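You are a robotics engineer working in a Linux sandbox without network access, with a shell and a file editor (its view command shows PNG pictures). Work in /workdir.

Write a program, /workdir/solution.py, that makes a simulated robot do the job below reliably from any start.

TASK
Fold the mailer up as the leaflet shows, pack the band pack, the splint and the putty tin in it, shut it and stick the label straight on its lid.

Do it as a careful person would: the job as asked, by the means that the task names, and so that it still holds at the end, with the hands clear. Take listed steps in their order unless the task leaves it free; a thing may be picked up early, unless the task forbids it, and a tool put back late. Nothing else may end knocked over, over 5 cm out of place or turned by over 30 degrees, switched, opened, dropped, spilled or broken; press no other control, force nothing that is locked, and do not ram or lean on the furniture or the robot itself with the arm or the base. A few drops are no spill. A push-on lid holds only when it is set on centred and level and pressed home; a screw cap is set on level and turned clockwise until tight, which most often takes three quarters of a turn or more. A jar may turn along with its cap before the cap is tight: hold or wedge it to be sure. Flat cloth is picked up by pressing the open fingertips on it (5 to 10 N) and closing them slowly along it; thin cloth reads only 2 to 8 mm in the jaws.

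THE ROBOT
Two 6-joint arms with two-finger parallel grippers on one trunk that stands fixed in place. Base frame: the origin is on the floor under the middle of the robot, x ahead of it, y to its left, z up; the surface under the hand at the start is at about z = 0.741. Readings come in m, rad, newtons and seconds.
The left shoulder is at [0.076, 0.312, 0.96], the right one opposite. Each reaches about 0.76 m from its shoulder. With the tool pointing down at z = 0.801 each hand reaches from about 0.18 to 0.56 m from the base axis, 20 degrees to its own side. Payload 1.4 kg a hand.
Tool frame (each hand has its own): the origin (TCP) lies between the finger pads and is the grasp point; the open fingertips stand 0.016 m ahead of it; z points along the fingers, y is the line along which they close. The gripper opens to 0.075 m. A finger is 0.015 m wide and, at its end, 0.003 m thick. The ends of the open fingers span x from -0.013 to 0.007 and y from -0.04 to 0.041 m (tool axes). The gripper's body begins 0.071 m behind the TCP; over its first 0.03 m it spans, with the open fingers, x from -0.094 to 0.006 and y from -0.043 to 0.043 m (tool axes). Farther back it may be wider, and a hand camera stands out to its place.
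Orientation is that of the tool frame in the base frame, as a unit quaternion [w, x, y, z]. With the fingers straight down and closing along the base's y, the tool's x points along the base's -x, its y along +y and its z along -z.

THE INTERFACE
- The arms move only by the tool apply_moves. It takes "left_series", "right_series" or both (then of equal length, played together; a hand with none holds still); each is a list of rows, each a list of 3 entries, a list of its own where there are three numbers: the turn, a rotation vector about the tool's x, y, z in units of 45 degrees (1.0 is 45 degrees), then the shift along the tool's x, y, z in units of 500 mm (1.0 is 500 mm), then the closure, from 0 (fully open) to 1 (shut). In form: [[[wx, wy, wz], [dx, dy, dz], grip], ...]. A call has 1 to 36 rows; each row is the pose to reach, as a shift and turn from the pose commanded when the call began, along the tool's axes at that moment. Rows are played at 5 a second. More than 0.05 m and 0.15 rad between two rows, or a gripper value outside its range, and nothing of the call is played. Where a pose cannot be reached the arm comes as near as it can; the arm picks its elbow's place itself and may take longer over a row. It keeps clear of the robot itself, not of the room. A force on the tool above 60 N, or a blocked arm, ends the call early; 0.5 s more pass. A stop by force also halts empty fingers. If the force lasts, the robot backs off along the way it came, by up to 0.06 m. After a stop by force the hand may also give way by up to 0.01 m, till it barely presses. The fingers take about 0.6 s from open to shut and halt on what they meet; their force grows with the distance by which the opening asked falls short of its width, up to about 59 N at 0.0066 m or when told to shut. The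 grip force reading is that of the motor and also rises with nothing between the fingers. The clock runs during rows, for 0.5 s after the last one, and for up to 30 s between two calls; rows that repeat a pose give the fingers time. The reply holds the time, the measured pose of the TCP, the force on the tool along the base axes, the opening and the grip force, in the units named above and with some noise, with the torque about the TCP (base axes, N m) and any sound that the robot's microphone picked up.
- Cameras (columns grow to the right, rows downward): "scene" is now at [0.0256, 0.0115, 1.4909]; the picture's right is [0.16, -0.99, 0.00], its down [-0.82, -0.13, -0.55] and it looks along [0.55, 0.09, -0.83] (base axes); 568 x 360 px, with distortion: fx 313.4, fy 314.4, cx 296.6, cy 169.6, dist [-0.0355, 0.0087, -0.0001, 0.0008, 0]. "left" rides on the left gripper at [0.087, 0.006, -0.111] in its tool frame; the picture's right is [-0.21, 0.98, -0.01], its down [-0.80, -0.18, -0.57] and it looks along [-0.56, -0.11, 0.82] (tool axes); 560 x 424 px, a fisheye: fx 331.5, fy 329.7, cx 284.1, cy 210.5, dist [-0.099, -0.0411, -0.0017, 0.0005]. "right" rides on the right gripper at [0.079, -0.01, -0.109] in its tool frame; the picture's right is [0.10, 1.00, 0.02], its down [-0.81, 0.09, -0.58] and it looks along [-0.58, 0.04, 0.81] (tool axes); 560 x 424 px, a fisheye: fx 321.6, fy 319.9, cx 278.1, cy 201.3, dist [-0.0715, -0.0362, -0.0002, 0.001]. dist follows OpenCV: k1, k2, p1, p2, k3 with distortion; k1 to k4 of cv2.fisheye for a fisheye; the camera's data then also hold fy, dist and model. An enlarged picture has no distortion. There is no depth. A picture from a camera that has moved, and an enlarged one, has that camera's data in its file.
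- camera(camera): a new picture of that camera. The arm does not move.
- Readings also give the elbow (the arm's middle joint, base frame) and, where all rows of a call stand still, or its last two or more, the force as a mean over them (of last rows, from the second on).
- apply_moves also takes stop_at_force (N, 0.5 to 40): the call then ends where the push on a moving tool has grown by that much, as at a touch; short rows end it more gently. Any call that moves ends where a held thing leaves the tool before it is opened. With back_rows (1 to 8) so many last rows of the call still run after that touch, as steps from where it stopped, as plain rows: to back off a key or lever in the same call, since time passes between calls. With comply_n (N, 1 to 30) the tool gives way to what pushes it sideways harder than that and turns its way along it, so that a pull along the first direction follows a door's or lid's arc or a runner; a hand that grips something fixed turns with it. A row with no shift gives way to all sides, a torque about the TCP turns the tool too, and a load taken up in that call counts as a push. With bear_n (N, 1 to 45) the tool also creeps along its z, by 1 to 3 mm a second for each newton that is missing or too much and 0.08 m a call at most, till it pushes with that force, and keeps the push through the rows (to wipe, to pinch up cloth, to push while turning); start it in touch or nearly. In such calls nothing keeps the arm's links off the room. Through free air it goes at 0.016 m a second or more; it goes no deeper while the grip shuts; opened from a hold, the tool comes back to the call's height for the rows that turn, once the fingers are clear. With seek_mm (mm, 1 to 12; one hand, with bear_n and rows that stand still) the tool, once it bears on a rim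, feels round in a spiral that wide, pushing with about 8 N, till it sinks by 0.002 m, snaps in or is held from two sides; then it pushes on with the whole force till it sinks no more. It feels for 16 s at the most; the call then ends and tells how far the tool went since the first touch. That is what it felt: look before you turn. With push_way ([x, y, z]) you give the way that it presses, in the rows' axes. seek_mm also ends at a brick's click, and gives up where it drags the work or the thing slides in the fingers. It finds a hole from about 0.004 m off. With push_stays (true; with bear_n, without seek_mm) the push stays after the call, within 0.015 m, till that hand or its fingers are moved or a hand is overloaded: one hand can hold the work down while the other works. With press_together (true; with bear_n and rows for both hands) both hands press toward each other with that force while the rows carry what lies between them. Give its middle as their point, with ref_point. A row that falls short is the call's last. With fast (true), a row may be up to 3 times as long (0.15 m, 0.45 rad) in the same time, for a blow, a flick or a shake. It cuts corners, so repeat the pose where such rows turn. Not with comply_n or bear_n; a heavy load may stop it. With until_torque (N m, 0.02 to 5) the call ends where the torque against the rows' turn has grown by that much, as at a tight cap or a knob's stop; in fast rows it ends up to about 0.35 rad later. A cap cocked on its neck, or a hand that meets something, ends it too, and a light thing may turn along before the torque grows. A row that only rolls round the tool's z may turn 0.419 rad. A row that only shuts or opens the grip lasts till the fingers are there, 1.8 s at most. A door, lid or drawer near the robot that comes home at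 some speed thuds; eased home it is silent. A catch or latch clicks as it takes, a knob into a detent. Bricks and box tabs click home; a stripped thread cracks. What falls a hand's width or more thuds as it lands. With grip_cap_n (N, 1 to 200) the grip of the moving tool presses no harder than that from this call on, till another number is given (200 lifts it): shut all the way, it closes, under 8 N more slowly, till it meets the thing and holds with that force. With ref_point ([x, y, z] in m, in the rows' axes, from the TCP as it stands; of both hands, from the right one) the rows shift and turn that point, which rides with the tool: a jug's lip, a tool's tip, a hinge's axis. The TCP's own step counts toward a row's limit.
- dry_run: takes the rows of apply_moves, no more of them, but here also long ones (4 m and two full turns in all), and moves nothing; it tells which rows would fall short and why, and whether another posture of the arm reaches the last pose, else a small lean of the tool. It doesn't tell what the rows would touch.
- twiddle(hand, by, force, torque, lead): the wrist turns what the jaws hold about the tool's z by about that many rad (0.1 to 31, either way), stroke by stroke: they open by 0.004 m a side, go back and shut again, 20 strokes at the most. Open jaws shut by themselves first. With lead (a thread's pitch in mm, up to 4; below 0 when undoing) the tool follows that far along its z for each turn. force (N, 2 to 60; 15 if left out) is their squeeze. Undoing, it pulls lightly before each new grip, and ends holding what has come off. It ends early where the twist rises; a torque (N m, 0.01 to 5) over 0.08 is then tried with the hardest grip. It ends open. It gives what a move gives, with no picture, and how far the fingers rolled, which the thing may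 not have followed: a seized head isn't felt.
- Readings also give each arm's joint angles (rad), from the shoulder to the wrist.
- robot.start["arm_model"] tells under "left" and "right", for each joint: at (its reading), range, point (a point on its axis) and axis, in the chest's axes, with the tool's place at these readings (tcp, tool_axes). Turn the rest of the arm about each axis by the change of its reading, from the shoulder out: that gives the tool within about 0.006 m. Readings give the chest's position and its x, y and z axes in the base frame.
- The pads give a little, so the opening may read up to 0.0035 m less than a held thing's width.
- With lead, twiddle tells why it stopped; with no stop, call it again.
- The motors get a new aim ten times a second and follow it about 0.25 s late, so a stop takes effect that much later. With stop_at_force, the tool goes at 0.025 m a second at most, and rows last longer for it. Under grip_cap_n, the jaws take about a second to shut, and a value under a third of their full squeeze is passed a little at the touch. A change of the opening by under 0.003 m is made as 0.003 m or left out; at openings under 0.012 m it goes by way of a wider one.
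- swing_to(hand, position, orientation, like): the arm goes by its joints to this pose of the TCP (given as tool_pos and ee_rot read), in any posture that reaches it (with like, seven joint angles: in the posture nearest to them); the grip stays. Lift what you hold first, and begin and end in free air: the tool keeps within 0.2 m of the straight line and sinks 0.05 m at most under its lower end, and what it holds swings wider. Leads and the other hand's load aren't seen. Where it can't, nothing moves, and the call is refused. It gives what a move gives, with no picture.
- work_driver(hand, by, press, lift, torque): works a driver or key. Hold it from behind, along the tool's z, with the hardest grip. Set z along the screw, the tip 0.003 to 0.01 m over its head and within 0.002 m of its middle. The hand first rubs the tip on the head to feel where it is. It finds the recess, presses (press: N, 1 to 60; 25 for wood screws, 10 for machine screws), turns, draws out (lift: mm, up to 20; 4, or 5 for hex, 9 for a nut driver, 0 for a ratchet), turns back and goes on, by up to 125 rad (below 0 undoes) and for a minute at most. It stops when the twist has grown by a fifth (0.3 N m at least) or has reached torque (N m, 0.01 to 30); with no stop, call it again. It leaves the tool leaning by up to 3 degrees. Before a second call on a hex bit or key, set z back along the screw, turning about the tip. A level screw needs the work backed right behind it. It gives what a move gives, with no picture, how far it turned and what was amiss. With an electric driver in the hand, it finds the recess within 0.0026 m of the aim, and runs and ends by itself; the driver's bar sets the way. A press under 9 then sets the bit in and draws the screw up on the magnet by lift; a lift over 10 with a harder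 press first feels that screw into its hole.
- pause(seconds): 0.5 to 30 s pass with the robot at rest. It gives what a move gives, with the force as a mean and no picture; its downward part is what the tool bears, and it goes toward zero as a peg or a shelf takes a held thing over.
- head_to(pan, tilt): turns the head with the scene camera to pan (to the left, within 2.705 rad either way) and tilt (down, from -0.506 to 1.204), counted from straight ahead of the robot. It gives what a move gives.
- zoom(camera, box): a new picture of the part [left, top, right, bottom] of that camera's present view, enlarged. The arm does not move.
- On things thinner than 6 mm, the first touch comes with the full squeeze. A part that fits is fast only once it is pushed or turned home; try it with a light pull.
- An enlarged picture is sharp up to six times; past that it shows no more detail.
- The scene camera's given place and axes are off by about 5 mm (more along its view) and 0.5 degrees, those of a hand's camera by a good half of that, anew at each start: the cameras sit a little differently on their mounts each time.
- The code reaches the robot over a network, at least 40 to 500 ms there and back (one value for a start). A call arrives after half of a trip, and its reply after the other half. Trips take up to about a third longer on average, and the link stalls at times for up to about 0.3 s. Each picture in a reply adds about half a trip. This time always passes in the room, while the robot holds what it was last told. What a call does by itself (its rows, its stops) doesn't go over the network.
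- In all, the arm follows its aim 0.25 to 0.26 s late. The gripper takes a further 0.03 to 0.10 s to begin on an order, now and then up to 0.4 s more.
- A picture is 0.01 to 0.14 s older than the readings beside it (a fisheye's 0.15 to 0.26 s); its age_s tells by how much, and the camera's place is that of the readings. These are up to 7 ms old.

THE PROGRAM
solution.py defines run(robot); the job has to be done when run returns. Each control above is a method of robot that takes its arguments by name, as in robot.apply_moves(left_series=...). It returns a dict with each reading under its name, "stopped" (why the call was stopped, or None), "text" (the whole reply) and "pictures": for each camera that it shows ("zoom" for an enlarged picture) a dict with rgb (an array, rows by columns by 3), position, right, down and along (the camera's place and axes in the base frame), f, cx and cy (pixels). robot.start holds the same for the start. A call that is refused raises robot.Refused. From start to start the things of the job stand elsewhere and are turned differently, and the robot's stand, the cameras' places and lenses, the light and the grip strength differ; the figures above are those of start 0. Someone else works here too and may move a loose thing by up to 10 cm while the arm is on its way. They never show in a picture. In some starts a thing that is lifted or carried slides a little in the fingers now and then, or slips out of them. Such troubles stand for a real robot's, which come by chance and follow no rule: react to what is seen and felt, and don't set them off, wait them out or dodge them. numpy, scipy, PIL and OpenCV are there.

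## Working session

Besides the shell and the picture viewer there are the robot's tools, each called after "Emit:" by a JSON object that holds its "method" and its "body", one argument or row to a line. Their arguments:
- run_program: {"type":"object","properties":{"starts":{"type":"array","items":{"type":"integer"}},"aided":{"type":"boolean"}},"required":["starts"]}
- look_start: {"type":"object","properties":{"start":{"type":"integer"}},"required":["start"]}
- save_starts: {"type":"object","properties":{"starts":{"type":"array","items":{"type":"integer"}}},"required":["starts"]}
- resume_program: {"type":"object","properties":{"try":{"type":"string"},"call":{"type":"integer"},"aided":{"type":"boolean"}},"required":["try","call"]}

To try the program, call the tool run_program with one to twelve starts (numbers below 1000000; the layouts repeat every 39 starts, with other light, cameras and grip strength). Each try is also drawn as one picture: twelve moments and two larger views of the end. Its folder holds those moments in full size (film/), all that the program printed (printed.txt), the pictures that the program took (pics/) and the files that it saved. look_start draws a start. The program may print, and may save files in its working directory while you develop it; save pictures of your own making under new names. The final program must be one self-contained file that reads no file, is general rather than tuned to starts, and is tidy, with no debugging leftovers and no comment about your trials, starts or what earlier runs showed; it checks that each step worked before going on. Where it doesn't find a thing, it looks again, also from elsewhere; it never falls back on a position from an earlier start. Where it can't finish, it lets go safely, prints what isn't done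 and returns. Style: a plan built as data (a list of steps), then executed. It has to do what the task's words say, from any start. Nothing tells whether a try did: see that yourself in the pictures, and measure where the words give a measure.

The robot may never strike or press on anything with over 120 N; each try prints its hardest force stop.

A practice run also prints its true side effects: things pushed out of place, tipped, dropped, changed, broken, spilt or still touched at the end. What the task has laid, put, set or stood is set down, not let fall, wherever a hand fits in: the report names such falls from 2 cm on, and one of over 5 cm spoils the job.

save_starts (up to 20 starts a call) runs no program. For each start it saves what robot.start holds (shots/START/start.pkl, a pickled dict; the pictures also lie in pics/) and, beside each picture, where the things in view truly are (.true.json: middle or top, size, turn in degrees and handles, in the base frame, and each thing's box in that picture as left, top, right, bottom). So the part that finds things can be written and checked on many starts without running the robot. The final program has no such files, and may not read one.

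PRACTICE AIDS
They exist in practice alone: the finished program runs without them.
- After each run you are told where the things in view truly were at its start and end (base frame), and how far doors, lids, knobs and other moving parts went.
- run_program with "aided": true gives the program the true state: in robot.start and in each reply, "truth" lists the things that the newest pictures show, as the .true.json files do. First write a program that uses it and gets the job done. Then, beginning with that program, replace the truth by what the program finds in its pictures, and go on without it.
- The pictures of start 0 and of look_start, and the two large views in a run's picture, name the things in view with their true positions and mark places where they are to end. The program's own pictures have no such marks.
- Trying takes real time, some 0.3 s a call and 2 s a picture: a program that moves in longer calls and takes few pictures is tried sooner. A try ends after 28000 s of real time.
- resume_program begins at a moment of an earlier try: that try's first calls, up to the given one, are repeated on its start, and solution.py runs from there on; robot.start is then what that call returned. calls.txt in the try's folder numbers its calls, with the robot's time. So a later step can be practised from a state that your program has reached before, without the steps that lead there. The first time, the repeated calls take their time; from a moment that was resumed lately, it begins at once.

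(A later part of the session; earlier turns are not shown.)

View /workdir/tmp/m.png

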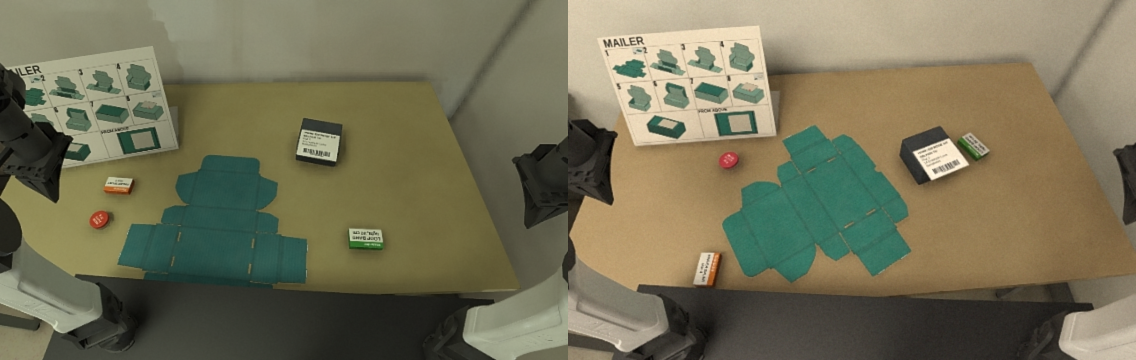

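```bash
cd /workdir && cat > tmp/e.py <<'E'
import sys;sys.path.insert(0,'tools');from ed import *
sub('src/survey.py','''def near_edge(view, height, table):
    """The table's near edge, as x at y = 0 and its slope."""''','''def near_edge(view, height, table, inland):
    """The table's near edge, as x at y = 0 and its slope, given some points that lie on the table."""''',
'''        scores.append(np.mean(on_table * np.minimum(np.linalg.norm(beyond - before, axis=2), 0.2), 1) * (0.1 + xs[2:-8]))
''','''        possible = xs[2:-8] < max(0.23, (inland @ (1, -slope, 0)).min() + 0.02)
        scores.append(np.mean(on_table * np.minimum(np.linalg.norm(beyond - before, axis=2), 0.2), 1) * (0.1 + xs[2:-8]) * possible)
''')
sub('src/look.py','near_edge(eyes.whole, x[2], bench.table_hue)','near_edge(eyes.whole, x[2], bench.table_hue, apply(bench.mailer, RIM))',
'''[*bench.things.values(), apply(bench.mailer, RIM)])''','''[*bench.things.values(), *(apply(bench.mailer, panel[3]) for panel in PANELS.values())])''')
sub('tools/surv.py','q=spot_item(v,n,h);','q=next(spot_item(v,n,h),None);','known=[apply(b.mailer,RIM)]','known=[apply(b.mailer,p[3]) for p in PANELS.values()]',
'''print(st,estr(b.mailer,f.truth['mailer']),'label',s,'leaf\'''','''print(st,'leaf\'''')
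E
python3 tmp/e.py; sh b.sh; python3 tools/surv.py '114_*' 2>&1 | tail -14
```

```text
0 leaf [672 104] [808 536] edge 0.188 0.00
1 leaf [708 28] [776 540] edge 0.248 0.03
12 leaf [660 356] [808 548] edge 0.290 -0.09
13 leaf [592 236] [632 540] edge 0.212 -0.06
18 leaf [568 220] [600 540] edge 0.182 0.01
20 leaf [684 60] [796 540] edge 0.215 0.04
23 leaf [536 300] [588 540] edge 0.194 -0.01
3 leaf [696 12] [856 540] edge 0.251 0.02
30 leaf [588 156] [672 540] edge 0.227 -0.04
36 leaf [588 252] [616 540] edge 0.185 -0.05
5 leaf [552 28] [668 540] edge 0.182 -0.01
9 leaf [656 236] [688 540] edge 0.227 -0.05
```

View /workdir/tmp/m.jpg

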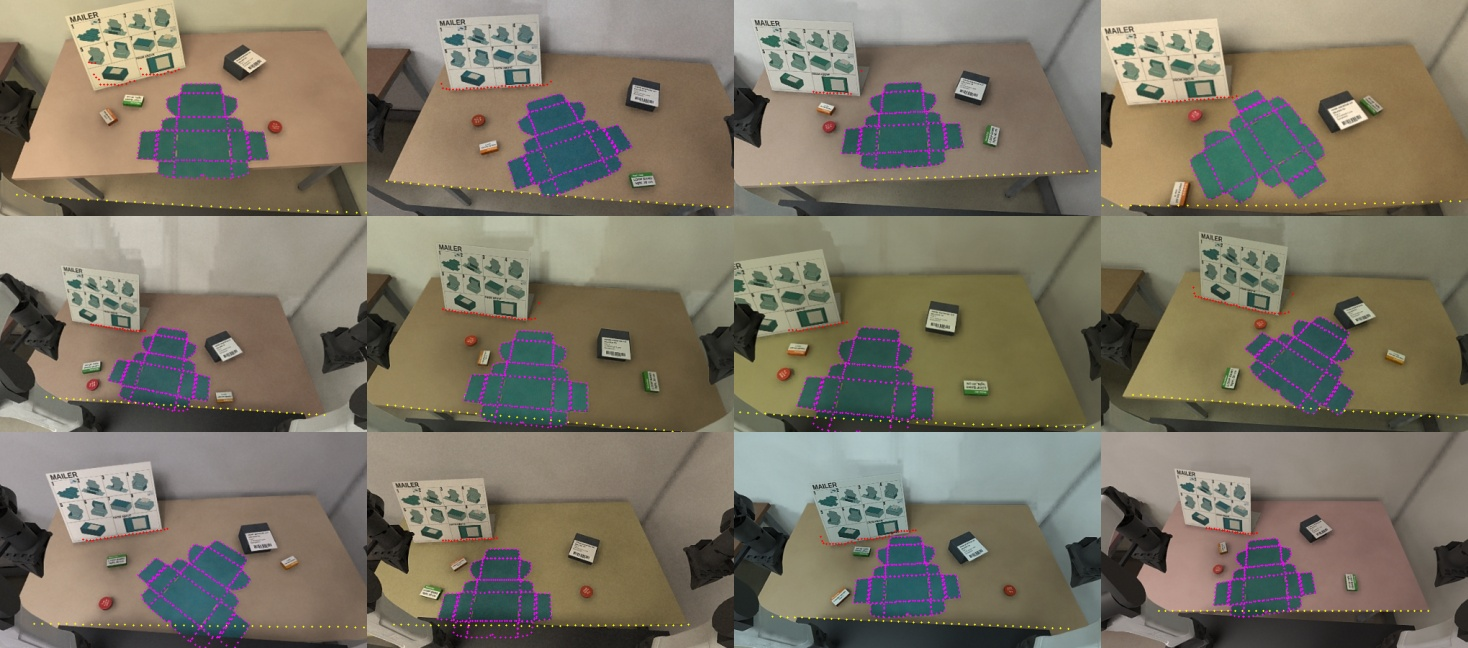

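```bash
cd /workdir && cat > tmp/e.py <<'E'
import sys;sys.path.insert(0,'tools');from ed import *
sub('src/survey.py','given some points that lie on the table','given a point that lies on the table','max(0.23, (inland @ (1, -slope, 0)).min() + 0.02)','max(0.23, inland @ (1, -slope, 0))')
sub('src/look.py','bench.table_hue, apply(bench.mailer, RIM))','bench.table_hue, x[:3])')
E
python3 tmp/e.py; sh b.sh; python3 tools/surv.py '114_*' 2>&1 | awk '{printf "%s:%s,%s  ",$1,$(NF-1),$NF}'; echo; W=210 sh v.sh 114_start0 330 440 'ITEM|MOVED'
```

```text
0:0.305,-0.10  1:0.248,0.03  12:0.290,-0.09  13:0.212,-0.06  18:0.182,0.01  20:0.215,0.04  23:0.194,-0.01  3:0.254,0.00  30:0.227,-0.04  36:0.185,-0.05  5:0.182,-0.01  9:0.230,-0.06  
STEP [716s #342] raise the left side (0)
 8/8 lag[1 3 1]: l tip[-46 -3 103] z[5 4 -6] F[-2 -0 3] o41 r tip[31 -5 2] z[-2 3 -8] F[1 1 19] Lfe=92 Lo=91 Li=58 Lt=14 Lbe=91
 SEEN [406 38] -92 | F=81 B=76 Lfe=85 Lbe=82 Lo=50 Li=35 Lw=18 Rfe=86 Rbe=84
STEP [752s #355] prise up the right side (0)
 10/10 lag[4 4 -1]: r tip[167 -0 59] z[-1 3 -8] F[6 -1 5] o75 l tip[-27 -10 2] z[2 3 -8] F[-2 0 23] Rt=12 Ri=45
 SEEN [406 38] -92 | F=81 B=76 Lfe=85 Lbe=83 Lo=49 Li=31 Lw=18 Rfe=86 Rbe=85 Ri=24
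STEP [786s #370] raise the right side (0)
 8/8 lag[2 1 -1]: r tip[44 -1 104] z[-6 2 -6] F[1 -1 4] o41 l tip[-27 -8 3] z[2 3 -8] F[0 1 19] Ro=90 Rt=14 Ri=56 Rbe=91
 SEEN [406 38] -91 | F=80 B=76 Lfe=86 Lbe=85 Lo=51 Li=33 Lw=18 Rfe=86 Rbe=85 Ro=51 Ri=39(!34)
STEP [822s #383] roll the left side over (0)
 SEEN [406 37] -91 | F=86 B=86 Lfe=84 Lbe=84 Lo=39 Li=32 Lw=17 Rfe=86 Rbe=85 Ro=47 Ri=35
 8/8 lag[-4 -2 -8]: l tip[-98 32 38] z[-0 6 -6] F[3 -3 4] o34 r tip[34 -4 1] z[-3 4 -8] F[-1 -1 19] Lfe=90 Lo=90 Li=134 Lt=16 Lbe=90
 SEEN [406 37] -91 | F=83 B=82 Lfe=85 Lbe=84 Lo=43 Li=61 Lw=17 Rfe=85 Rbe=85 Ro=47 Ri=35
STEP [884s #406] roll the left side over (1)
 SEEN [406 37] -91 | F=86 B=86 Lfe=85 Lbe=84 Lo=39 Li=63 Lw=17 Rfe=85 Rbe=85 Ro=44 Ri=37
 8/8 lag[-12 -3 -16]: l tip[-90 33 47] z[0 7 -6] F[1 -10 14] o36 r tip[33 -5 1] z[-3 4 -8] F[-2 -1 17] B=75 Lo=90 Li=114 Lt=18 Lbe=90 Lw=66
 SEEN [407 38] -92 | F=83 B=75 Lfe=93(!82) Lbe=85 Lo=53 Li=92 Lw=64 Rfe=84 Rbe=84 Ro=43 Ri=36
STEP [948s #428] lock the left side (0)
 SEEN [407 38] -92 | F=85 B=87 Lfe=84 Lbe=84 Lo=39 Li=84(!80) Lw=55 Rfe=84 Rbe=85 Ro=43 Ri=36
why: reach 1 of 1
 why z [-0 6 -6] x [-0 -6 -6] table/trunk 47 other 110 {'left wing': -10}
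PRINT Could not lock the left side: the left hand has no room at stop 8 @roll_side>plan>plan_stroke.
 SEEN [407 38] -92 | F=85 B=88 Lfe=85 Lbe=84 Lo=39 Li=79 Lw=55 Rfe=84 Rbe=85 Ro=46 Ri=37
```

```bash
cd /workdir && for s in 3 5 9 12; do echo "== $s"; awk '/^STEP/{p=($0~/side/)} p' runs/114_start$s/log.txt | grep -vE 'ITEM|MOVED|not at|why' | sed -E 's/ err\[[^]]*\] -?[0-9.]+ c\[9[0-9]\] [0-9]+s//; s/ cpu [0-9]+//; s/\[[0-9]+s\] //; s/ 7[345][0-9]\]/]/g; s/ o0 / /g; s/ [LR][fb]e=[0-9(!)]+//g; s/ z\[[^]]*\]//g; s/(o[0-9]+) [lr] tip[^F]*F\[[^]]*\]/\1/; s/\[[0-9]+s //; s/ @.*//' | tr -s ' ' | cut -c1-130 | head -32; done
```

```text
== 3
STEP #409] prise up the left side (0)
 DRAG 2 to [410 40] -90, got to [410 40] -90
 SEEN [411 41] -90 | F=66 B=74 lid=7 Lw=44
 10/10 lag[-11 2 -3]: l tip[-161 2 62] F[-6 -2 1] o75 Lt=16 Li=41
 SEEN [412 32] -90 | F=66 B=74 lid=7 Li=28 Lw=44
STEP #435] raise the left side (0)
 8/8 lag[-0 1 -1]: l tip[-46 -1 106] F[-1 -0 2] o39 B=67 Lo=92 Lt=14 Li=53
 SEEN [412 32] -91 | F=66 B=67 lid=5 Lo=47 Li=34 Lw=53 Ri=3
STEP #448] prise up the right side (0)
 10/10 lag[15 3 -4]: r tip[156 1 61] F[4 -1 3] o75 Rt=14 Ri=52
 SEEN [413 35] -90 | F=66 B=66 lid=7 Lo=48 Li=35 Lw=53 Ri=37
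STEP #463] raise the right side (0)
 8/8 lag[1 -0 0]: r tip[44 0 102] F[1 -2 4] o40 Rt=12 Ri=69 Ro=82
 SEEN [413 35] -90 | F=66 B=67 lid=6 Lo=48 Li=37 Lw=53 Ro=43 Ri=42
STEP #476] roll the left side over (0)
 SEEN [422 37] -85 | F=87 B=86 Lo=45(!50) Li=41(!33) Lw=53 Ro=32 Ri=46(!41)
PRINT Could not roll the left side over: the left hand has no room at stop 8 of its stroke
 SEEN [422 37] -85 | F=66 B=87 Lo=41(!50) Li=50(!33) Lw=53 Ro=26 Ri=51(!41)
STEP #490] roll the left side over (1)
 DRAG 2 to [410 40] -90, got to [410 40] -90
 SEEN [408 41] -90 | F=66 B=82 lid=3 Lo=47 Li=39(!33) Lw=53 Ro=32 Ri=43
 SEEN [422 43] -86 | F=66 B=86 Lo=42(!49) Li=38(!33) Lw=53 Ro=29 Ri=52(!41)
PRINT Could not roll the left side over: the left hand has no room at stop 8 of its stroke
 SEEN [422 43] -86 | F=65 B=87 Lo=42(!49) Li=38(!33) Lw=53 Ro=27 Ri=52(!41)
STEP #515] roll the left side over (2)
 DRAG 2 to [396 34] -90, got to [396 34] -90
 SEEN [392 37] -90 | F=66 B=79 lid=4 Lo=51 Li=31 Lw=53 Ro=36 Ri=40
 SEEN [365 76] -68 | F=69 B=78 lid=4 Lo=48 Li=35 Lw=53 Ro=33 Ri=42
PRINT Could not roll the left side over: the left hand has no room at stop 8 of its stroke
 SEEN [365 76] -68 | F=69 B=78 lid=4 Lo=47 Li=39(!33) Lw=54 Ro=32 Ri=42
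STEP #540] roll the left side over (3)
 DRAG 4 to [396 23] -89, got to [396 23] -89
== 5
STEP #296] prise up the left side (0)
 10/10 lag[-4 4 -1]: l tip[-167 -0 60] F[-7 -2 4] o75 Li=43 Lt=13
 SEEN [392 53] -91 | F=81 B=77 lid=3 Li=24 Lw=17
STEP #311] raise the left side (0)
 8/8 lag[1 1 1]: l tip[-47 -1 103] F[-3 1 3] o42 Li=57 Lt=14 Lo=90
 SEEN [392 53] -91 | F=80 B=78 Lo=51 Li=34 Lw=18
STEP #324] prise up the right side (0)
 DRAG 3 to [397 100] -94, got to [397 100] -94
 SEEN [396 96] -95 | F=81 B=76 Lo=50 Li=33 Lw=18
 10/10 lag[15 4 0]: r tip[157 0 58] F[2 1 2] o75 Rt=15 Ri=54
 SEEN [396 97] -95 | F=81 B=77 Lo=50 Li=32 Lw=19 Ro=4 Ri=34(!38)
STEP #351] raise the right side (0)
 8/8 lag[-3 4 7]: r tip[48 -4 96] F[3 -1 1] o40 
 SEEN [396 97] -95 | F=80 B=77 Lo=50 Li=32 Lw=18 Ro=10 Ri=32(!38)
STEP #367] raise the right side (1)
 8/8 lag[-2 4 8]: r tip[47 -4 95] F[3 -2 0] o40 
 SEEN [396 97] -95 | F=80 B=76 Lo=50 Li=32 Lw=19 Ro=12 Ri=32
STEP #383] raise the right side (2)
 8/8 lag[-2 6 11]: r tip[48 -2 94] F[1 -1 1] o40 
 SEEN [396 96] -95 | F=81 B=76 Lo=50 Li=32 Lw=19 Ro=11 Ri=32
STEP #398] raise the right side (3)
 8/8 lag[-3 4 8]: r tip[48 -4 95] F[3 -3 1] o40 
 SEEN [396 97] -95 | F=81 B=76 Lo=51 Li=32 Lw=19 Ro=12 Ri=32
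STEP #414] raise the right side (4)
 8/8 lag[-4 4 8]: r tip[49 -4 95] F[2 -3 0] o40 
 SEEN [396 96] -95 | F=80 B=76 Lo=50 Li=32 Lw=19 Ro=13 Ri=32
END #430] real 1706
PRINT Not done: raise the right side; roll the left side over; lock the left side; lock the right side; pack the band pack; pack t
== 9
STEP #264] prise up the left side (0)
 10/10 lag[-2 3 0]: l tip[-170 1 58] F[-7 -1 5] o75 Li=39 Lt=14
 SEEN [395 41] -90 | F=79 B=73 lid=5 Li=22 Lw=14
STEP #279] raise the left side (0)
 8/8 lag[-0 1 1]: l tip[-46 -1 103] F[-2 1 3] o40 Li=54 Lt=16 Lo=92
 SEEN [395 41] -90 | F=79 B=73 lid=5 Lo=50 Li=37 Lw=15
STEP #292] prise up the right side (0)
 CARRY band pack [376 -269] 0 to [416 -364] 0
 SEEN [396 42] -90 | F=79 B=73 lid=5 Lo=50 Li=34 Lw=15
 10/10 lag[3 4 -2]: r tip[169 -0 60] F[7 -1 6] o75 Rt=12 Ri=46
 SEEN [395 42] -90 | F=79 B=73 lid=5 Lo=53 Li=35 Lw=15 Ri=24
STEP #324] raise the right side (0)
 8/8 lag[-1 1 -1]: r tip[46 -1 104] F[3 -1 1] o41 Rt=13 Ro=91 Ri=56
 SEEN [396 41] -90 | F=79 B=74 lid=5 Lo=52 Li=33 Lw=14 Ro=49 Ri=30
STEP #339] roll the left side over (0)
 SEEN [396 41] -90 | F=87 B=83 lid=3 Lo=51 Li=33 Lw=14 Ro=45 Ri=31
 8/8 lag[1 -3 -3]: l tip[-103 33 33] F[1 -3 6] o33 Li=126 Lt=39 Lo=90
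 SEEN [396 41] -90 | F=84 B=82 lid=3 Lo=46 Li=85 Lw=15 Ro=45 Ri=32
STEP #361] lock the left side (0)
 SEEN [399 40] -89 | F=86 B=83 Lo=46 Li=81 Lw=13 Ro=41 Ri=31
 10/10 lag[1 4 0]: l tip[-104 28 17] F[1 -5 11] o15 Li=120 Lt=58 Lo=90
 SEEN [399 41] -89 | F=84 B=83 Lo=53 Li=110 Lw=12 Ro=44 Ri=31
STEP #399] lock the left side (1)
 SEEN [402 40] -88 | F=86 B=83 Lo=52 Li=110 Lw=12 Ro=41 Ri=31
 10/10 lag[-21 -17 -35]: l tip[-81 50 52] F[-4 -15 26] o32 Li=127 Lt=-8 Lo=91 B=90
 >> heard: click, click roll_side
 SEEN [413 36] -91 | F=87 B=89 Lo=90 Li=180 Lw=12 Ro=43 Ri=32
 SEEN [414 35] -91 | F=87 B=89 Lw=12 Ro=41 Ri=31
STEP #427] lock the right side (0)
 10/10 lag[-2 1 -1]: r tip[104 32 19] F[-2 -2 6] o14 Rt=53 Ro=90 Ri=123
 >> heard: click, click roll_side
 SEEN [414 35] -91 | F=88 B=89 Lw=12 Ro=89 Ri=180
== 12
STEP #275] prise up the left side (0)
 DRAG 2 to [410 40] -90, got to [410 40] -90
 SEEN [411 43] -89 | F=81 B=79 Lw=15
 10/10 lag[-2 4 0]: l tip[-169 -0 60] F[-6 -2 3] o75 Li=42 Lt=13
 SEEN [411 43] -89 | F=81 B=79 Li=22 Lw=16
STEP #301] raise the left side (0)
 8/8 lag[1 1 0]: l tip[-47 -1 103] F[-2 -1 3] o39 Li=55 Lt=14 Lo=90
 SEEN [411 43] -89 | F=80 B=78 Lo=50 Li=32 Lw=16
STEP #314] prise up the right side (0)
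 10/10 lag[9 5 -2]: r tip[162 -1 61] F[5 -1 1] o75 Rt=14 Ri=50
 SEEN [411 43] -89 | F=80 B=79 Lo=51 Li=32 Lw=16 Ro=3 Ri=37
STEP #329] raise the right side (0)
 8/8 lag[-1 2 6]: r tip[46 -2 97] F[1 -2 0] o40 
 SEEN [411 43] -89 | F=80 B=79 Lo=51 Li=31 Lw=16 Ro=13 Ri=36
STEP #345] raise the right side (1)
 8/8 lag[-0 -0 2]: r tip[46 0 101] F[1 -3 2] o39 Rt=11 Ri=75 Ro=80
 SEEN [411 43] -89 | F=80 B=78 Lo=49 Li=31 Lw=15 Ro=44 Ri=40(!44)
STEP #359] roll the left side over (0)
 SEEN [411 42] -89 | F=86 B=86 lid=3 Lo=46 Li=31 Lw=16 Ro=36 Ri=38(!44)
 8/8 lag[-6 -6 -8]: l tip[-97 35 39] F[2 -1 3] o33 Li=129 Lt=20 B=81 Lo=90
 SEEN [412 43] -89 | F=83 B=80 Lo=39 Li=110(!65) Lw=17 Ro=36 Ri=41
STEP #381] lock the left side (0)
 SEEN [412 43] -89 | F=86 B=87 Lo=39 Li=110(!65) Lw=17 Ro=36 Ri=43
 >> stopped in row 28 (left hand): the held thing left the tool; the commanded pose is now the measured one roll_side
 10/10 lag[1 -2 -2]: l tip[-103 35 19] F[3 1 3] o16 Li=121 Lt=56 Lo=90
 >> heard: click, click roll_side
 SEEN [417 43] -89 | F=87 B=87 Lo=90 Li=180 Lw=18 Ro=34 Ri=42
 SEEN [417 43] -89 | F=87 B=87 Lw=18 Ro=36 Ri=45
STEP #421] lock the right side (0)
 10/10 lag[1 3 -13]: r tip[101 29 30] F[-2 -5 12] o16 Rt=39 Ri=130 Ro=90 Li=90
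 >> stopped in row 3 (right hand): the held thing left the tool; the commanded pose is now the measured one roll_side
 >> heard: click, click roll_side
```

```bash
cd /workdir && for d in $(ls runs | sort -n | awk -F_ '$1>60 && $1<114'); do x=$(grep -hoE '[LR]t=[0-9]+' runs/$d/log.txt 2>/dev/null | tr '\n' ' ' | sed 's/t=//g' | cut -c1-110); [ -n "$x" ] && echo "$d $x"; done | tail -14; grep -n "top\|rolled" src/sight.py
```

```text
084_start12 L57 L58 L60 L60 L60 L61 L62 L60 
085_start12 L53 L57 L60 L68 L79 
086_start12 L48 L52 L57 L59 L62 L67 L75 L80 
087_start12 L14 L16 L5 L5 R14 L5 L5 R12 L5 L32 L41 L51 L56 L59 L63 L66 L69 L69 L69 L69 L39 L39 
088_start12 L31 L40 L46 L48 L50 L52 L54 L59 L59 L60 L63 L65 L68 L38 L38 
089_start12 L23 L8 L8 L52 L57 L57 L81 L80 L80 L80 R39 R57 R58 R81 R79 L80 
090_start12 L81 R79 L81 R79 L81 R79 L81 R79 L81 R79 L81 R79 L81 R79 L81 R79 L81 R79 L81 R79 L81 R79 L81 R79 L81 L81 L81 R7
091_start12 L81 R79 L81 R79 L81 R79 L81 R79 L81 R79 L81 R79 L81 R79 L81 R79 L81 R79 L81 R79 L81 R79 L81 R79 L81 R79 L81 R7
092_start12 L81 R79 L81 R79 L81 R79 L81 R79 L81 R79 L81 R79 L81 R79 L81 R79 L81 L81 R79 L81 R79 L81 L81 L81 L81 L81 R79 L8
093_start12 L81 R79 L81 R79 L81 R79 L81 R79 L81 R79 L81 R79 L81 R79 L81 R79 L81 R79 L81 R79 L81 R79 L81 L81 R79 L81 R79 L8
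096_start12 L81 R79 L81 R79 L81 R79 L81 R79 L81 R79 
106_start12 R79 R79 L81 R79 L81 L81 L81 L81 L81 L81 R79 L81 R79 L81 
108_start0 L3 L3 L3 R3 L7 R3 L7 R3 L19 R3 L19 R3 L19 R3 
108_start12 R3 R3 R3 R3 L3 R3 L3 R3 L3 R3 L3 R4 L3 R4 L39 R4 L80 R4 L80 R81 L80 R81 L80 R81 L80 R81 L80 R81 L80 R81 L80 R8
92:# The mailer's state as a vector: x, y, yaw, then these creases, with their ranges. "rolled" stands for two creases.
95:             ("outer", (0, 92)), ("rolled", (0, 182)), ("front ear", (-16, 120)), ("back ear", (-16, 120)), ("wing", (-8, 135)))}}
99:def rolled(angles, hand):
100:    return angles[f"{hand} top"] + angles[f"{hand} inner"]
121:        angles = {**angles, **{f"{hand} rolled": rolled(angles, hand) for hand in HANDS}}
127:            roll = angles.pop(f"{hand} rolled")
128:            angles[f"{hand} top"] = float(np.interp(roll, (0, 65, 110, 180), (0, 5, 36, 80)))
129:            angles[f"{hand} inner"] = roll - angles[f"{hand} top"]
206:        """The best state with any angle of a crease, or of a side wall's two: it stays rolled up only when upright."""
226:                    y = self.scan(y, [name, f"{hand} rolled"], 7.5)
```

```bash
cd /workdir && sed -n 90,238p src/sight.py
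```

```text
    :, np.all([panel_at(RIM + d * MM * RIM_OUTWARD) < 0 for d in (2, 5, 10)], 0)] + EZ * CARD / 2

# The mailer's state as a vector: x, y, yaw, then these creases, with their ranges. "rolled" stands for two creases.
BENDS = {"back": (0, 112), "lid": (-12, 96), "front": (0, 115), "tuck": (-8, 135),
         **{f"{hand} {name}": span for hand in HANDS for name, span in (
             ("outer", (0, 92)), ("rolled", (0, 182)), ("front ear", (-16, 120)), ("back ear", (-16, 120)), ("wing", (-8, 135)))}}
BEND_INDEX = {name: 3 + k for k, name in enumerate(BENDS)}


def rolled(angles, hand):
    return angles[f"{hand} top"] + angles[f"{hand} inner"]


class MailerFit:
    """Finds the place and the creases with which the mailer looks as in a view."""

    def __init__(self, view, height, locked=None):
        self.view, self.height, self.contrast, self.locked = view, height, greenness(view.rgb), locked or {}
        teal = tealness(view.rgb)
        parts = blobs(closed(teal > 0.5, 7), 1200)
        if not parts:
            raise Trouble("the mailer is not in sight")
        self.card = binary_fill_holes(parts[0])
        self.gain = cv2.resize(np.maximum(teal, 0.5 * self.card) - 0.4, None, fx=0.5, fy=0.5, interpolation=cv2.INTER_AREA)
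        dx, dy = (cv2.Sobel(cv2.GaussianBlur(self.contrast, (0, 0), 0.7), -1, *order) for order in ((1, 0), (0, 1)))
        edges, heading = cv2.Canny(dx.astype(np.int16), dy.astype(np.int16), 18, 30, L2gradient=True) > 0, np.arctan2(-dy, -dx)
        self.from_edges = np.array([cv2.distanceTransform(
            (~(edges & (np.abs(wrap(heading - k * math.pi / 8)) < 0.5))).astype(np.uint8), cv2.DIST_L2, 3) for k in range(16)])

    @staticmethod
    def state(mailer, angles):
        angles = {**angles, **{f"{hand} rolled": rolled(angles, hand) for hand in HANDS}}
        return np.array([*mailer[:2, 3], yaw_of(mailer), *(angles[name] for name in BENDS)])

    def unpack(self, x):
        angles = {name: float(x[k]) for name, k in BEND_INDEX.items()}
        for hand in HANDS:
            roll = angles.pop(f"{hand} rolled")
            angles[f"{hand} top"] = float(np.interp(roll, (0, 65, 110, 180), (0, 5, 36, 80)))
            angles[f"{hand} inner"] = roll - angles[f"{hand} top"]
        return level(x[0], x[1], self.height, x[2]), {**angles, **self.locked}

    def places(self, x):
        mailer, angles = self.unpack(x)
        return mailer @ np.array(list(folded(angles).values())[1:])

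    def rims(self, places):
        """The rims of the faces that are turned to the camera, and points a little outside them."""
        eyes = apply(inverse(places), self.view.pose[:3, 3])[RIM_OWNERS]
        points = RIM + np.outer(np.sign(eyes[:, 2]), EZ) * CARD / 2
        T = places[RIM_OWNERS]
        return np.einsum("nij,knj->kni", T[:, :3, :3], [points, points + MM * RIM_OUTWARD]) + T[:, :3, 3]

    def silhouette(self, places):
        mask = np.zeros(self.gain.shape, np.uint8)
        for T, panel in zip(places, PANELS.values()):
            cv2.fillPoly(mask, [np.round(4 * self.view.project(apply(T, panel[3])) - 2).astype(np.int32)], 1, shift=3)
        return mask

    def showing(self, places, mask):
        """For each point of the rims: its pixel, the way across the rim there, and how clearly it ought to show."""
        back, rims = inverse(places), self.rims(places)
        eyes, points = apply(back, self.view.pose[:3, 3]), apply(back, rims[0])
        rays = unit(eyes[:, None] - points)
        ahead = (CARD / 2 - points[..., 2]) / (rays[..., 2] + 1e-9)
        hides = (panel_at(points + rays * ahead[..., None]) == np.arange(len(places))[:, None]) & (ahead > 4 * MM)
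        own = rays[RIM_OWNERS, np.arange(len(RIM))]
        pixels, beyond = self.view.project(rims)
        lengthwise = self.view.project(rims[0] + np.cross(rims[1] - rims[0], places[RIM_OWNERS, :3, 2])) - pixels
        across = unit(lengthwise[:, ::-1] * (1, -1))
        across *= np.sign(np.sum(across * (beyond - pixels), 1))[:, None]
        stands_out = sample(mask, (pixels + 5 * across)[None] / 2)[0] == 0
        cut_shows = RIM_CUT & (np.sum(own * RIM_OUTWARD, 1) > 0.3)
        clear = ~hides.any(0) & (stands_out | cut_shows) & self.view.inside(pixels) & (np.abs(own[:, 2]) > 0.02)
        length = np.linalg.norm(lengthwise, axis=1)
        return pixels, across, clear * length / length.max()

    def weights(self, x):
        places = self.places(x)
        return self.showing(places, self.silhouette(places))[2]

    def covering(self, x):
        return np.sum(self.gain, where=self.silhouette(self.places(x)) > 0)

    def score(self, x, blur=2.0):
        places = self.places(x)
        mask = self.silhouette(places)
        pixels, across, weights = self.showing(places, mask)
        columns, rows = np.clip(pixels.round().astype(int), 0, self.view.size - 1).T
        away = self.from_edges[np.round(np.arctan2(across[:, 1], across[:, 0]) * 8 / math.pi).astype(int) % 16, rows, columns]
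        return weights @ (np.exp(-(away / blur) ** 2) - 0.4) + 0.2 * np.sum(self.gain, where=mask > 0)

    def refine(self, x, reaches=(7, 4, 2.5), give=4.0):
        """The nearest good fit, and the panels of it whose rims are not where they should show."""
        x, agree = fit_outline(self.view, self.contrast, lambda x: self.rims(self.places(x)), x,
                               np.array([0.01, 0.01, 0.06] + [give] * len(BENDS)), reaches, lambda x: 0.3 * self.weights(x))
        x[3:] = np.clip(x[3:], *np.transpose(list(BENDS.values())))
        weights = self.weights(x)
        missing, due = np.bincount(RIM_OWNERS, weights * ~agree), np.bincount(RIM_OWNERS, weights)
        return x, [name for name, a, b in zip(PANELS, missing, due) if a > 1.5 + 0.25 * b]

    def locate(self, x, turns):
        """Shifts and turns the mailer as it is till it covers the card in the picture."""
        def centred(x):
            middles = [self.view.on_plane(np.argwhere(mask).mean(0)[::-1] * scale, self.height) if mask.any() else 0
                       for mask, scale in ((self.card[::2, ::2], 2), (self.silhouette(self.places(x)), 2))]
            return x + np.pad((middles[0] - middles[1])[:2], (0, len(x) - 2))

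        ways = np.eye(len(x))[:3]
        x = max([x] + [centred(centred(x + ways[2] * turn * DEG)) for turn in turns], key=self.covering)
        for step in (8, 4, 4, 2, 2):
            for way in ways * np.array([[MM], [MM], [0.4 * DEG]]):
                x = max((x + k * step * way for k in (0, -1, 1)), key=self.covering)
        return x

    def scan(self, x, names, step):
        """The best state with any angle of a crease, or of a side wall's two: it stays rolled up only when upright."""
        index = [BEND_INDEX[name] for name in names]
        grid = np.stack(np.meshgrid(*(np.arange(*BENDS[name], step) for name in names)), -1).reshape(-1, len(names))
        grid = grid[(grid[:, -1] < 135) | (grid[:, 0] > 78)]
        states = np.tile(x, (len(grid), 1))
        states[:, index] = grid
        return max([x, *states], key=lambda y: self.score(y, 1.5 + step / 4) - min(1.5, np.abs(y - x).sum() / 10))

    def track(self, mailer, guesses, turns):
        """From where the mailer was and what its creases may be to what they are; and how well that covers the card."""
        x, doubtful = max((self.refine(self.locate(self.state(mailer, angles), turns)) for angles in guesses),
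                          key=lambda fit: self.score(fit[0]))
        doubtful += [name for name in PANELS if np.ptp([angles.get(name, 0) for angles in guesses]) > 3]
        for _ in range(3):
            y, doubtful = x, set(doubtful) - set(self.locked)
            if {"back", "lid"} & doubtful:
                y = self.scan(y if self.locked else self.scan(y, ["back"], 1.5), ["lid"], 2)
            for name in BENDS:
                hand = name.split()[0]
                if name.endswith("outer") and set(side_panels(hand)[:3]) & doubtful:
                    y = self.scan(y, [name, f"{hand} rolled"], 7.5)
                elif name in doubtful and name not in ("back", "lid"):
                    y = self.scan(y, [name], 2.5)
            if y is x:
                break
            y, doubtful = self.refine(y)
            if self.score(y) < self.score(x) + 0.5:
                break
            x = y
        mask = self.silhouette(self.places(x)) > 0
        mask[mask] = self.view.on_plane(2 * np.argwhere(mask)[:, ::-1], self.height)[:, 0] > IN_SIGHT
        card = cv2.resize(self.card.astype(np.uint8), mask.shape[::-1]) > 0
        return *self.unpack(x), np.sum(mask & card) / np.sum(mask | card)
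```

```bash
cd /workdir && W=200 sh v.sh 114_start12 212 240 'ITEM|MOVED' | head -8; echo ...; W=200 sh v.sh 114_start12 442 640 'MOVED|not at' | sed -E 's/ [LR][fb]e=[0-9(!)]+//g' | head -42;  echo; W=200 sh v.sh 114_start9 506 530 'ITEM|MOVED'
```

```text
STEP [502s #212] turn in the right front ear (0)
 >> right hand out of reach, approached as far as the arm can: row 19 (row 19: the arm would meet the robot's body; short by 0.011 m and 0.017 rad) fold_ear>begin>travel>follow
PRINT Could not turn in the right front ear: the right hand was stopped on its way @fold_ear>begin>travel.
 >> right hand out of reach, approached as far as the arm can: row 1 (row 1: the arm would meet the robot's body; short by 0.014 m and 0.0 rad) recover
 SEEN [387 68] -90 | F=81 B=80 Lfe=84 Lbe=83 Lw=16 Rfe=-7 Rbe=82
STEP [539s #227] turn in the right front ear (1)
 >> right hand out of reach, approached as far as the arm can: row 19 (row 19: the arm would meet the robot's body; short by 0.005 m and 0.0 rad) fold_ear>begin>travel>follow
PRINT Could not turn in the right front ear: the right hand was stopped on its way @fold_ear>begin>travel.
...
STEP [1084s #442] pack the band pack (0)
PRINT Could not pack the band pack: the band pack is not between the fingers @pack>carry>feel.
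 SEEN [421 46] -90 | F=88 B=89 Lw=17
STEP [1108s #453] pack the band pack (1)
 ITEM band pack [376 -291] 89 err[-4 -0] -1.0 size[82 49 19] [83 49 18] tilt 0 in [338 -43 0] 179
 CARRY band pack [376 -291] 89 to [427 99] -0
 SEEN [421 46] -90 | F=88 B=89 Lw=17
 ITEM band pack [426 99] -1 err[-2 -2] 0.3 size[78 46 18] [83 49 18] tilt 0 in [-53 4 3] 90
 SEEN [421 46] -90 | F=89 B=89 Lw=18
STEP [1140s #471] pack the splint (0)
 CARRY splint [570 462] 73 to [426 -11] 7
 SEEN [421 46] -90 | F=89 B=89 Lw=18
 ITEM splint [429 -9] 7 err[-2 -2] -0.3 size[67 40 17] [67 40 19] tilt 0 in [55 8 3] 97
 SEEN [421 46] -90 | F=88 B=89 Lw=18
STEP [1172s #488] pack the putty tin (0)
 CARRY putty tin [479 420] -3 to [429 44] -0
 SEEN [421 47] -90 | F=89 B=89 Lw=17
 ITEM putty tin [431 43] -1 err[-4 -2] -28.3 size[50 50 18] [52 52 18] tilt 0 in [4 10 3] 89
 SEEN [421 47] -90 | F=89 B=89 Lw=18
STEP [1204s #506] bend the lid's wings (0)
 SEEN [425 47] -90 | F=89 B=89 Lw=57 Rw=57
STEP [1242s #518] fold the tuck flap (0)
 SEEN [425 46] -90 | F=89 B=88 lid=3 tuck=44 Lw=56 Rw=57
STEP [1272s #528] fold the tuck flap (1)
 SEEN [426 46] -90 | F=89 B=89 tuck=98 Lw=57 Rw=57
STEP [1300s #538] fold the left wing (0)
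 SEEN [427 45] -91 | F=89 B=89 tuck=98 Lw=102 Rw=57
STEP [1348s #556] fold the right wing (0)
 SEEN [427 45] -91 | F=88 B=89 tuck=98 Lw=103 Rw=102
STEP [1393s #572] shut the lid (0)
 DRAG 2 to [410 40] -90, got to [410 40] -90
 SEEN [412 42] -90 | F=88 B=89 tuck=98 Lw=103 Rw=102
 11/11 lag[3 0 -10]: l tip[-28 -57 70] z[-0 2 -9] F[-1 -5 15] o62 Li=90 Lt=90 lid=79
 SEEN [426 82] -90 | F=89 B=90 lid=93(!48) tuck=98 Lw=103 Rw=102
STEP [1438s #589] stick the label on (0)
 DRAG 3 to [410 40] -90, got to [410 40] -90
 SEEN [444 -62] -65 | F=90 B=90 lid=91 tuck=98(!82) Lw=103 Rw=102
 DRAG 4 to [410 40] -90, got to [410 40] -90
 SEEN [430 -29] -63 | F=90 B=90 lid=90 tuck=98(!81) Lw=103 Rw=102
 DRAG 4 to [410 40] -90, got to [410 40] -90
 SEEN [433 -33] -58 | F=90 B=90 lid=91 tuck=98(!79) Lw=103 Rw=102
 DRAG 4 to [410 40] -90, got to [410 40] -90

STEP [1351s #506] bend the lid's wings (0)
 >> stopped in row 20 (left hand): the arm was blocked (arm near the other arm); the commanded pose is now the measured one work_flaps
PRINT Could not bend the lid's wings: a hand was stopped in its stroke @bend_wings>work_flaps.
 SEEN [467 61] -114 | F=89 B=90 Lw=53 Rw=53
STEP [1393s #522] fold the tuck flap (0)
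 DRAG 4 to [410 40] -90, got to [410 40] -90
 SEEN [409 40] -90 | F=89 B=90 Lw=53 Rw=53
 SEEN [419 40] -90 | F=89 B=91 lid=5 tuck=113(!34) Lw=50 Rw=52
```

```bash
cd /workdir && cat > tmp/e.py <<'E'
import sys,pickle;sys.path.insert(0,'tools')
from top import *
from solution import *
from builtins import print
for run,call in (('114_start12',212),('114_start20',9999)):
    ss=pickle.load(open(f'runs/{run}/snaps.pkl','rb'));s=([s for s in ss if s['call']>=call] or ss[-1:])[0]
    for h in HANDS: print(run,h,s['arms'][h][0][:9]*1000)
b=snap('114_start12',212);b.arms['right'].errors=pickle.load(open(f'runs/114_start12/snaps.pkl','rb'))[-1]['arms']['right'][0]
st=b.plan('right',ear_turning('right front ear',b.angles,142))
for T in st.poses[:3]:
    for X in (T,b.arms['right'].to_read(T)):
        a=arm_balls('right',solve_arm('right',X)[0])[0]
        print(X[:3,3]*1e3,X[:3,2]*9,X[:3,0]*9,'body',apply(X,[-0.044,0,-0.085])*1e3,'wrist',a[0]*1e3,'cam',apply(X,[.086,0,-.122])*1e3)
E
python3 tmp/e.py; grep -h "robot's body\|other arm" runs/11[3-9]*/log.txt | cut -c1-200 | sed 's/out of reach, approached as far as the arm can//'; grep -n "^58[0-9]\|^ *58[0-9]" runs/114_start12/calls.txt | cut -c1-100; ls runs/114_start12/pics | awk -F_ '$1>=586 && $1<=592' | grep png
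```

```text
   >> [522s]  right hand : row 19 (row 19: the arm would meet the robot's body; short by 0.011 m and 0.017 rad) fold_ear>begin>travel>follow
   >> [529s]  right hand : row 1 (row 1: the arm would meet the robot's body; short by 0.014 m and 0.0 rad) recover
   >> [558s]  right hand : row 19 (row 19: the arm would meet the robot's body; short by 0.005 m and 0.0 rad) fold_ear>begin>travel>follow
   >> [945s]  left hand : row 17 (row 17: the arm would meet the other arm; short by 0.011 m and 0.017 rad) raise_front>begin>travel>follow
   >> [949s]  left hand : row 1 (row 1: the arm would meet the other arm; short by 0.019 m and 0.0 rad) recover
   >> [282s]  right hand : row 7 (row 7: the arm would meet the robot's body; short by 0.008 m and 0.035 rad) lift_back>hold>bear_down
   >> [285s]  right hand : row 5 (row 5: the arm would meet the robot's body; short by 0.015 m and 0.052 rad) lift_back>hold>bear_down
   >> [294s]  right hand : row 10 (row 10: the arm would meet the robot's body; short by 0.004 m and 0.017 rad) bend_over
   >> [317s]  right hand : row 8 (row 8: the arm would meet the robot's body; short by 0.009 m and 0.035 rad) lift_back>hold>bear_down
   >> [320s]  right hand : row 5 (row 5: the arm would meet the robot's body; short by 0.024 m and 0.087 rad) lift_back>hold>bear_down
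   >> [1373s] stopped in row 20 (left hand): the arm was blocked (arm near the other arm); the commanded pose is now the measured one  work_flaps
580:580 1407.8 s apply_moves
581:581 1410.5 s apply_moves
582:582 1414.5 s apply_moves
583:583 1414.7 s zoom
584:584 1420.5 s apply_moves
585:585 1427.5 s apply_moves
586:586 1431.2 s pause
587:587 1433.8 s apply_moves
588:588 1437.8 s apply_moves
589:589 1438.1 s zoom
589_zoom.pngTraceback (most recent call last):
  File "/workdir/tmp/e.py", line 6, in <module>
    ss=pickle.load(open(f'runs/{run}/snaps.pkl','rb'));s=([s for s in ss if s['call']>=call] or ss[-1:])[0]
                   ~~~~^^^^^^^^^^^^^^^^^^^^^^^^^^^^^^
FileNotFoundError: [Errno 2] No such file or directory: 'runs/114_start12/snaps.pkl'
```

```bash
cd /workdir && ls runs/114_start12 runs/114_start20; ls runs/114_*/snaps.pkl; tail -5 runs/114_start12/printed.txt | cut -c1-300; cat tools/res.py; du -sh runs/114_start20/snaps.pkl
```

```text
runs/114_start12:
calls.txt
film
film.png
log.txt
pics
printed.txt
snaps.pkl
solution.py

runs/114_start20:
calls.txt
film
film.png
log.txt
pics
printed.txt
snaps.pkl
solution.py
runs/114_start0/snaps.pkl
runs/114_start1/snaps.pkl
runs/114_start12/snaps.pkl
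runs/114_start13/snaps.pkl
runs/114_start18/snaps.pkl
runs/114_start20/snaps.pkl
runs/114_start23/snaps.pkl
runs/114_start3/snaps.pkl
runs/114_start30/snaps.pkl
runs/114_start36/snaps.pkl
runs/114_start5/snaps.pkl
runs/114_start9/snaps.pkl
import sys,pickle,zlib,base64,glob
d=glob.glob(f'/workdir/runs/{sys.argv[1]}')[0];S=pickle.load(open(d+'/snaps.pkl','rb'));s=[s for s in S if s['call']==int(sys.argv[2])][0]
print(f"BLOB={base64.b64encode(zlib.compress(pickle.dumps(s)))!r}")
print('''def run(robot):
    b=resumed(robot,BLOB)
    try: go(b)
    except Trouble as e: log('Trouble',e)
    except Exception: log('CRASH',traceback.format_exc()[-700:])
''')
208K	runs/114_start20/snaps.pkl
```

View /workdir/runs/114_start12/pics/589_zoom.png

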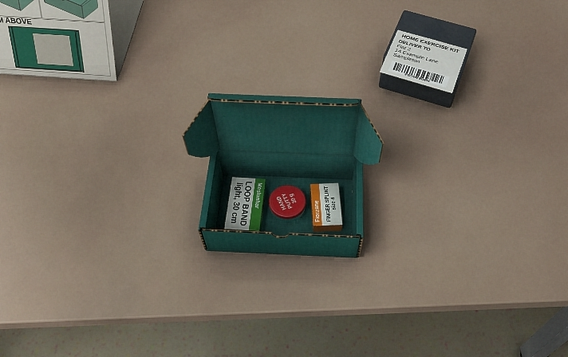

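```bash
cd /workdir && sed -i "s#f'runs/#f'/workdir/runs/#g" tmp/e.py && python3 tmp/e.py; cd runs/114_start12/pics; F=$(ls *zoom.png | awk -F_ '$1>=560 && $1<=680'); echo $F | sed 's/_zoom.png//g'; grep -E "^(5[6-9]|60)[0-9] .*zoom" ../calls.txt | awk '{printf "%s ",$1}'; cat 589_zoom.json | tr -d ' \n' | cut -c1-400
```

```text
114_start12 left [-43 -26 -5 -0 -10 -12 -13 -1 7]
114_start12 right [11 -6 15 -5 -8 -3 -2 -2 6]
114_start20 left [-23 20 -18 4 -11 7 2 5 1]
114_start20 right [64 57 -11 2 -6 21 23 5 -2]
[285 -80 761] [6 3 -6] [-3 8 2] body [247 -151 813] wrist [203 -175 877] cam [183 -43 863]
[287 -75 757] [6 3 -6] [-3 8 2] body [249 -146 808] wrist [204 -171 872] cam [183 -39 858]
[301 -82 763] [6 3 -6] [-3 8 2] body [263 -153 815] wrist [219 -177 880] cam [198 -45 865]
[303 -77 759] [6 3 -6] [-3 8 2] body [265 -148 810] wrist [220 -173 874] cam [198 -41 860]
[323 -85 768] [5 4 -6] [-5 7 2] body [305 -163 820] wrist [271 -201 884] cam [214 -76 870]
[325 -81 763] [5 5 -6] [-5 7 2] body [307 -159 815] wrist [272 -197 878] cam [215 -73 863]
564 565 566 579 589 599 618 635 646 652 665 673
572 583 589 601 609 {"position":[0.0254,0.0035,1.4897],"right":[0.0491,-0.9988,0.0],"down":[-0.841,-0.0413,-0.5395],"along":[0.5388,0.0265,-0.842],"f":601.0,"cx":297.5,"cy":169.7,"age_s":0.115}
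```

```bash
cd /workdir && cat > tools/pic.py <<'E'
"""python3 tools/pic.py RUN:CALL[,CALL] ... [cols=3 scale=.8 crop=l,t,r,b] -> tmp/m.png ; last zoom at or before the call"""
import sys,glob,cv2,numpy as np
def zoomfile(run,call):
    d='/workdir/runs/'+run;C=[int(l.split()[0]) for l in open(d+'/calls.txt') if l.split()[-1]=='zoom'];F=sorted(glob.glob(d+'/pics/*zoom.png'),key=lambda f:int(f.split('/')[-1].split('_')[0]))
    C=C[len(C)-len(F):];return F[max(k for k,c in enumerate(C) if c<=call)]
if __name__=='__main__':
    o=dict(cols='3',scale='.8',crop='');o.update(a.split('=') for a in sys.argv[1:] if '=' in a);ims=[]
    for a in sys.argv[1:]:
        if ':' in a:
            r,cs=a.split(':')
            for c in cs.split(','):
                im=cv2.imread(zoomfile(r,int(c)));im=cv2.resize(im,(568,360))
                if o['crop']: l,t,R,b=map(int,o['crop'].split(','));im=im[t:b,l:R]
                im=cv2.resize(im,None,fx=float(o['scale']),fy=float(o['scale']),interpolation=cv2.INTER_AREA);cv2.putText(im,r.split('start')[1]+'#'+c,(3,12),0,.4,(0,255,255));ims.append(im)
    c=min(int(o['cols']),len(ims));ims+=[ims[0]*0]*(-len(ims)%c);cv2.imwrite('/workdir/tmp/m.png',np.vstack([np.hstack(ims[i:i+c]) for i in range(0,len(ims),c)]))
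E
python3 tools/pic.py 114_start12:583,589,601 crop=130,20,440,330 scale=1.1; W=170 sh v.sh 114_start9 522 640 'MOVED|not at' | sed -E 's/ [LR][fb]e=[0-9(!)]+//g' | tail -n +4| head -16
```

```text
 SEEN [419 40] -90 | F=89 B=91 lid=5 tuck=113(!34) Lw=50 Rw=52
STEP [1453s #543] fold the left wing (0)
 SEEN [419 36] -91 | F=89 B=89 lid=5 tuck=127 Lw=102 Rw=52
STEP [1504s #560] fold the right wing (0)
 SEEN [421 35] -91 | F=89 B=87 lid=5 tuck=132 Lw=101 Rw=101
STEP [1554s #576] shut the lid (0)
 11/11 lag[11 24 25]: l tip[-36 -78 38] z[-0 1 -9] F[-3 -4 1] o61 lid=85 tuck=43
 SEEN [447 -65] -105 | F=89 B=90 lid=92 tuck=132(!41) Lw=101 Rw=101
STEP [1579s #582] stick the label on (0)
 DRAG 5 to [410 40] -90, got to [410 40] -90
 SEEN [521 79] -129 | F=88 B=90 lid=92 tuck=132(!40) Lw=101 Rw=101
 DRAG 5 to [410 40] -90, got to [410 40] -90
 SEEN [541 -17] -130 | F=89 B=89 lid=92 tuck=132 Lw=101 Rw=101
 DRAG 6 to [410 40] -90, got to [410 40] -90
 SEEN [521 -115] -112 | F=89 B=89 lid=92(!51) tuck=132(!41) Lw=101 Rw=101
 6/6 lag[23 -42 -43]: r tip[-82 -169 79] z[-2 1 -9] F[0 4 10] o12 lid=80 Rw=111 tuck=40
```

View /workdir/tmp/m.png

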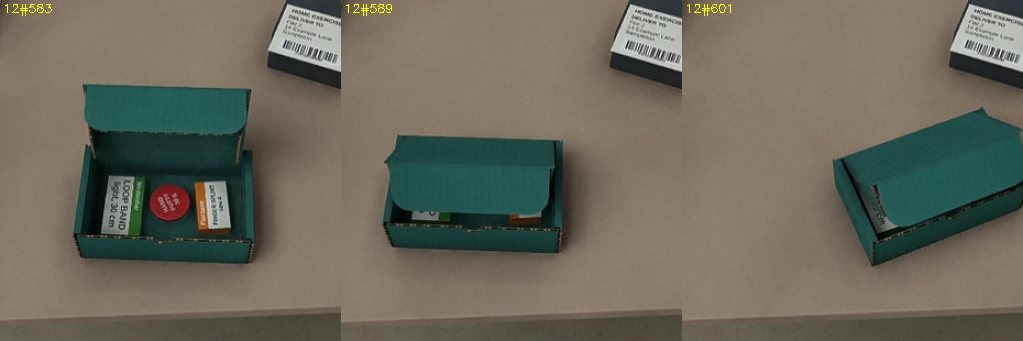

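```bash
cd /workdir && grep -l dry_run exp/* | tr '\n' ' '; sh v.sh 114_start12 442 454 | grep MOVED; grep -B3 -A4 "not between" runs/114_start5/log.txt | cut -c1-150; cat > exp/body.py <<'E'
def run(robot):
    rig=Rig(robot);rng=np.random.default_rng(1);out=[]
    for hand in HANDS:
        arm=rig.arms[hand];room=Room(hand,.74,np.zeros((0,3)),whole_arm(OTHER[hand],PARKED[OTHER[hand]],1.))
        for h in HANDS: rig.follow(h,solve_arm(h,np.array([rig.arms[h].aim,PARKED[h]]))[0],1.)
        n=0
        while n<170:
            R=TURNS[rng.integers(len(TURNS))];y=-SIDE[hand]*rng.uniform(-.12,.4);z=rng.uniform(.75,.88);c=float(rng.integers(2))
            if R[0,2]<-.2 or SIDE[hand]*R[1,2]<-.3: continue
            xs=np.arange(.46,.1,-.002);T=pose(np.tile(R,(len(xs),1,1)),np.c_[xs,xs*0+y,xs*0+z]);g=room.from_robot(T,c);k=np.argmax(g<0)
            if k<25 or k+15>=len(xs) or solve_arm(hand,T[k-25:k+15])[1].min()<.05: continue
            q=solve_arm(hand,np.array([arm.sent,T[k-25]]))[0];way=list(forward(hand,np.linspace(*q,6)[1:])[0])+[T[k+15]]
            rows=[[(rotvec(M[:3,:3])/(45*DEG)).tolist(),(M[:3,3]/.5).tolist(),c] for M in inverse(arm.sent)@np.array(way)]
            try: t=robot.dry_run(**{hand+'_series':rows})['text']
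            except robot.Refused as e: t='REF '+str(e)
            out.append((hand,T[k+15],c,t));n+=1
    pickle.dump(out,open('body.pkl','wb'))
E
sh b.sh body
```

```text
  SEEN [132s] [327 53 759] -84 err[-8 -9] -0.3 c[97] 0s |
STEP [132s #82] prise up the front wall (0) cpu 4
   >> [160s] stopped in row 20 (left hand): the held thing left the tool; the commanded pose is now the measured one  carry>begin>travel>follow
PRINT Could not prise up the front wall: the band pack is not between the fingers @set_aside>carry>feel.
  SEEN [176s] [327 53 759] -84 err[-8 -9] -0.3 c[97] 0s |
STEP [176s #103] prise up the front wall (1) cpu 5
  ITEM band pack [371 475 759] 118 err[-9 -11] 0.6 size[80 48 18] [81 48 18] tilt 0 in [-416 85 0] -158
   [192s] 10/10 lag[-2 -1 -1][-3 -2 1]: l tip[-219 32 26] z[0 0 -9] F[-0 2 -1] o0 r tip[162 -2 24] z[0 0 -9] F[-1 -1 -0] o0  
```

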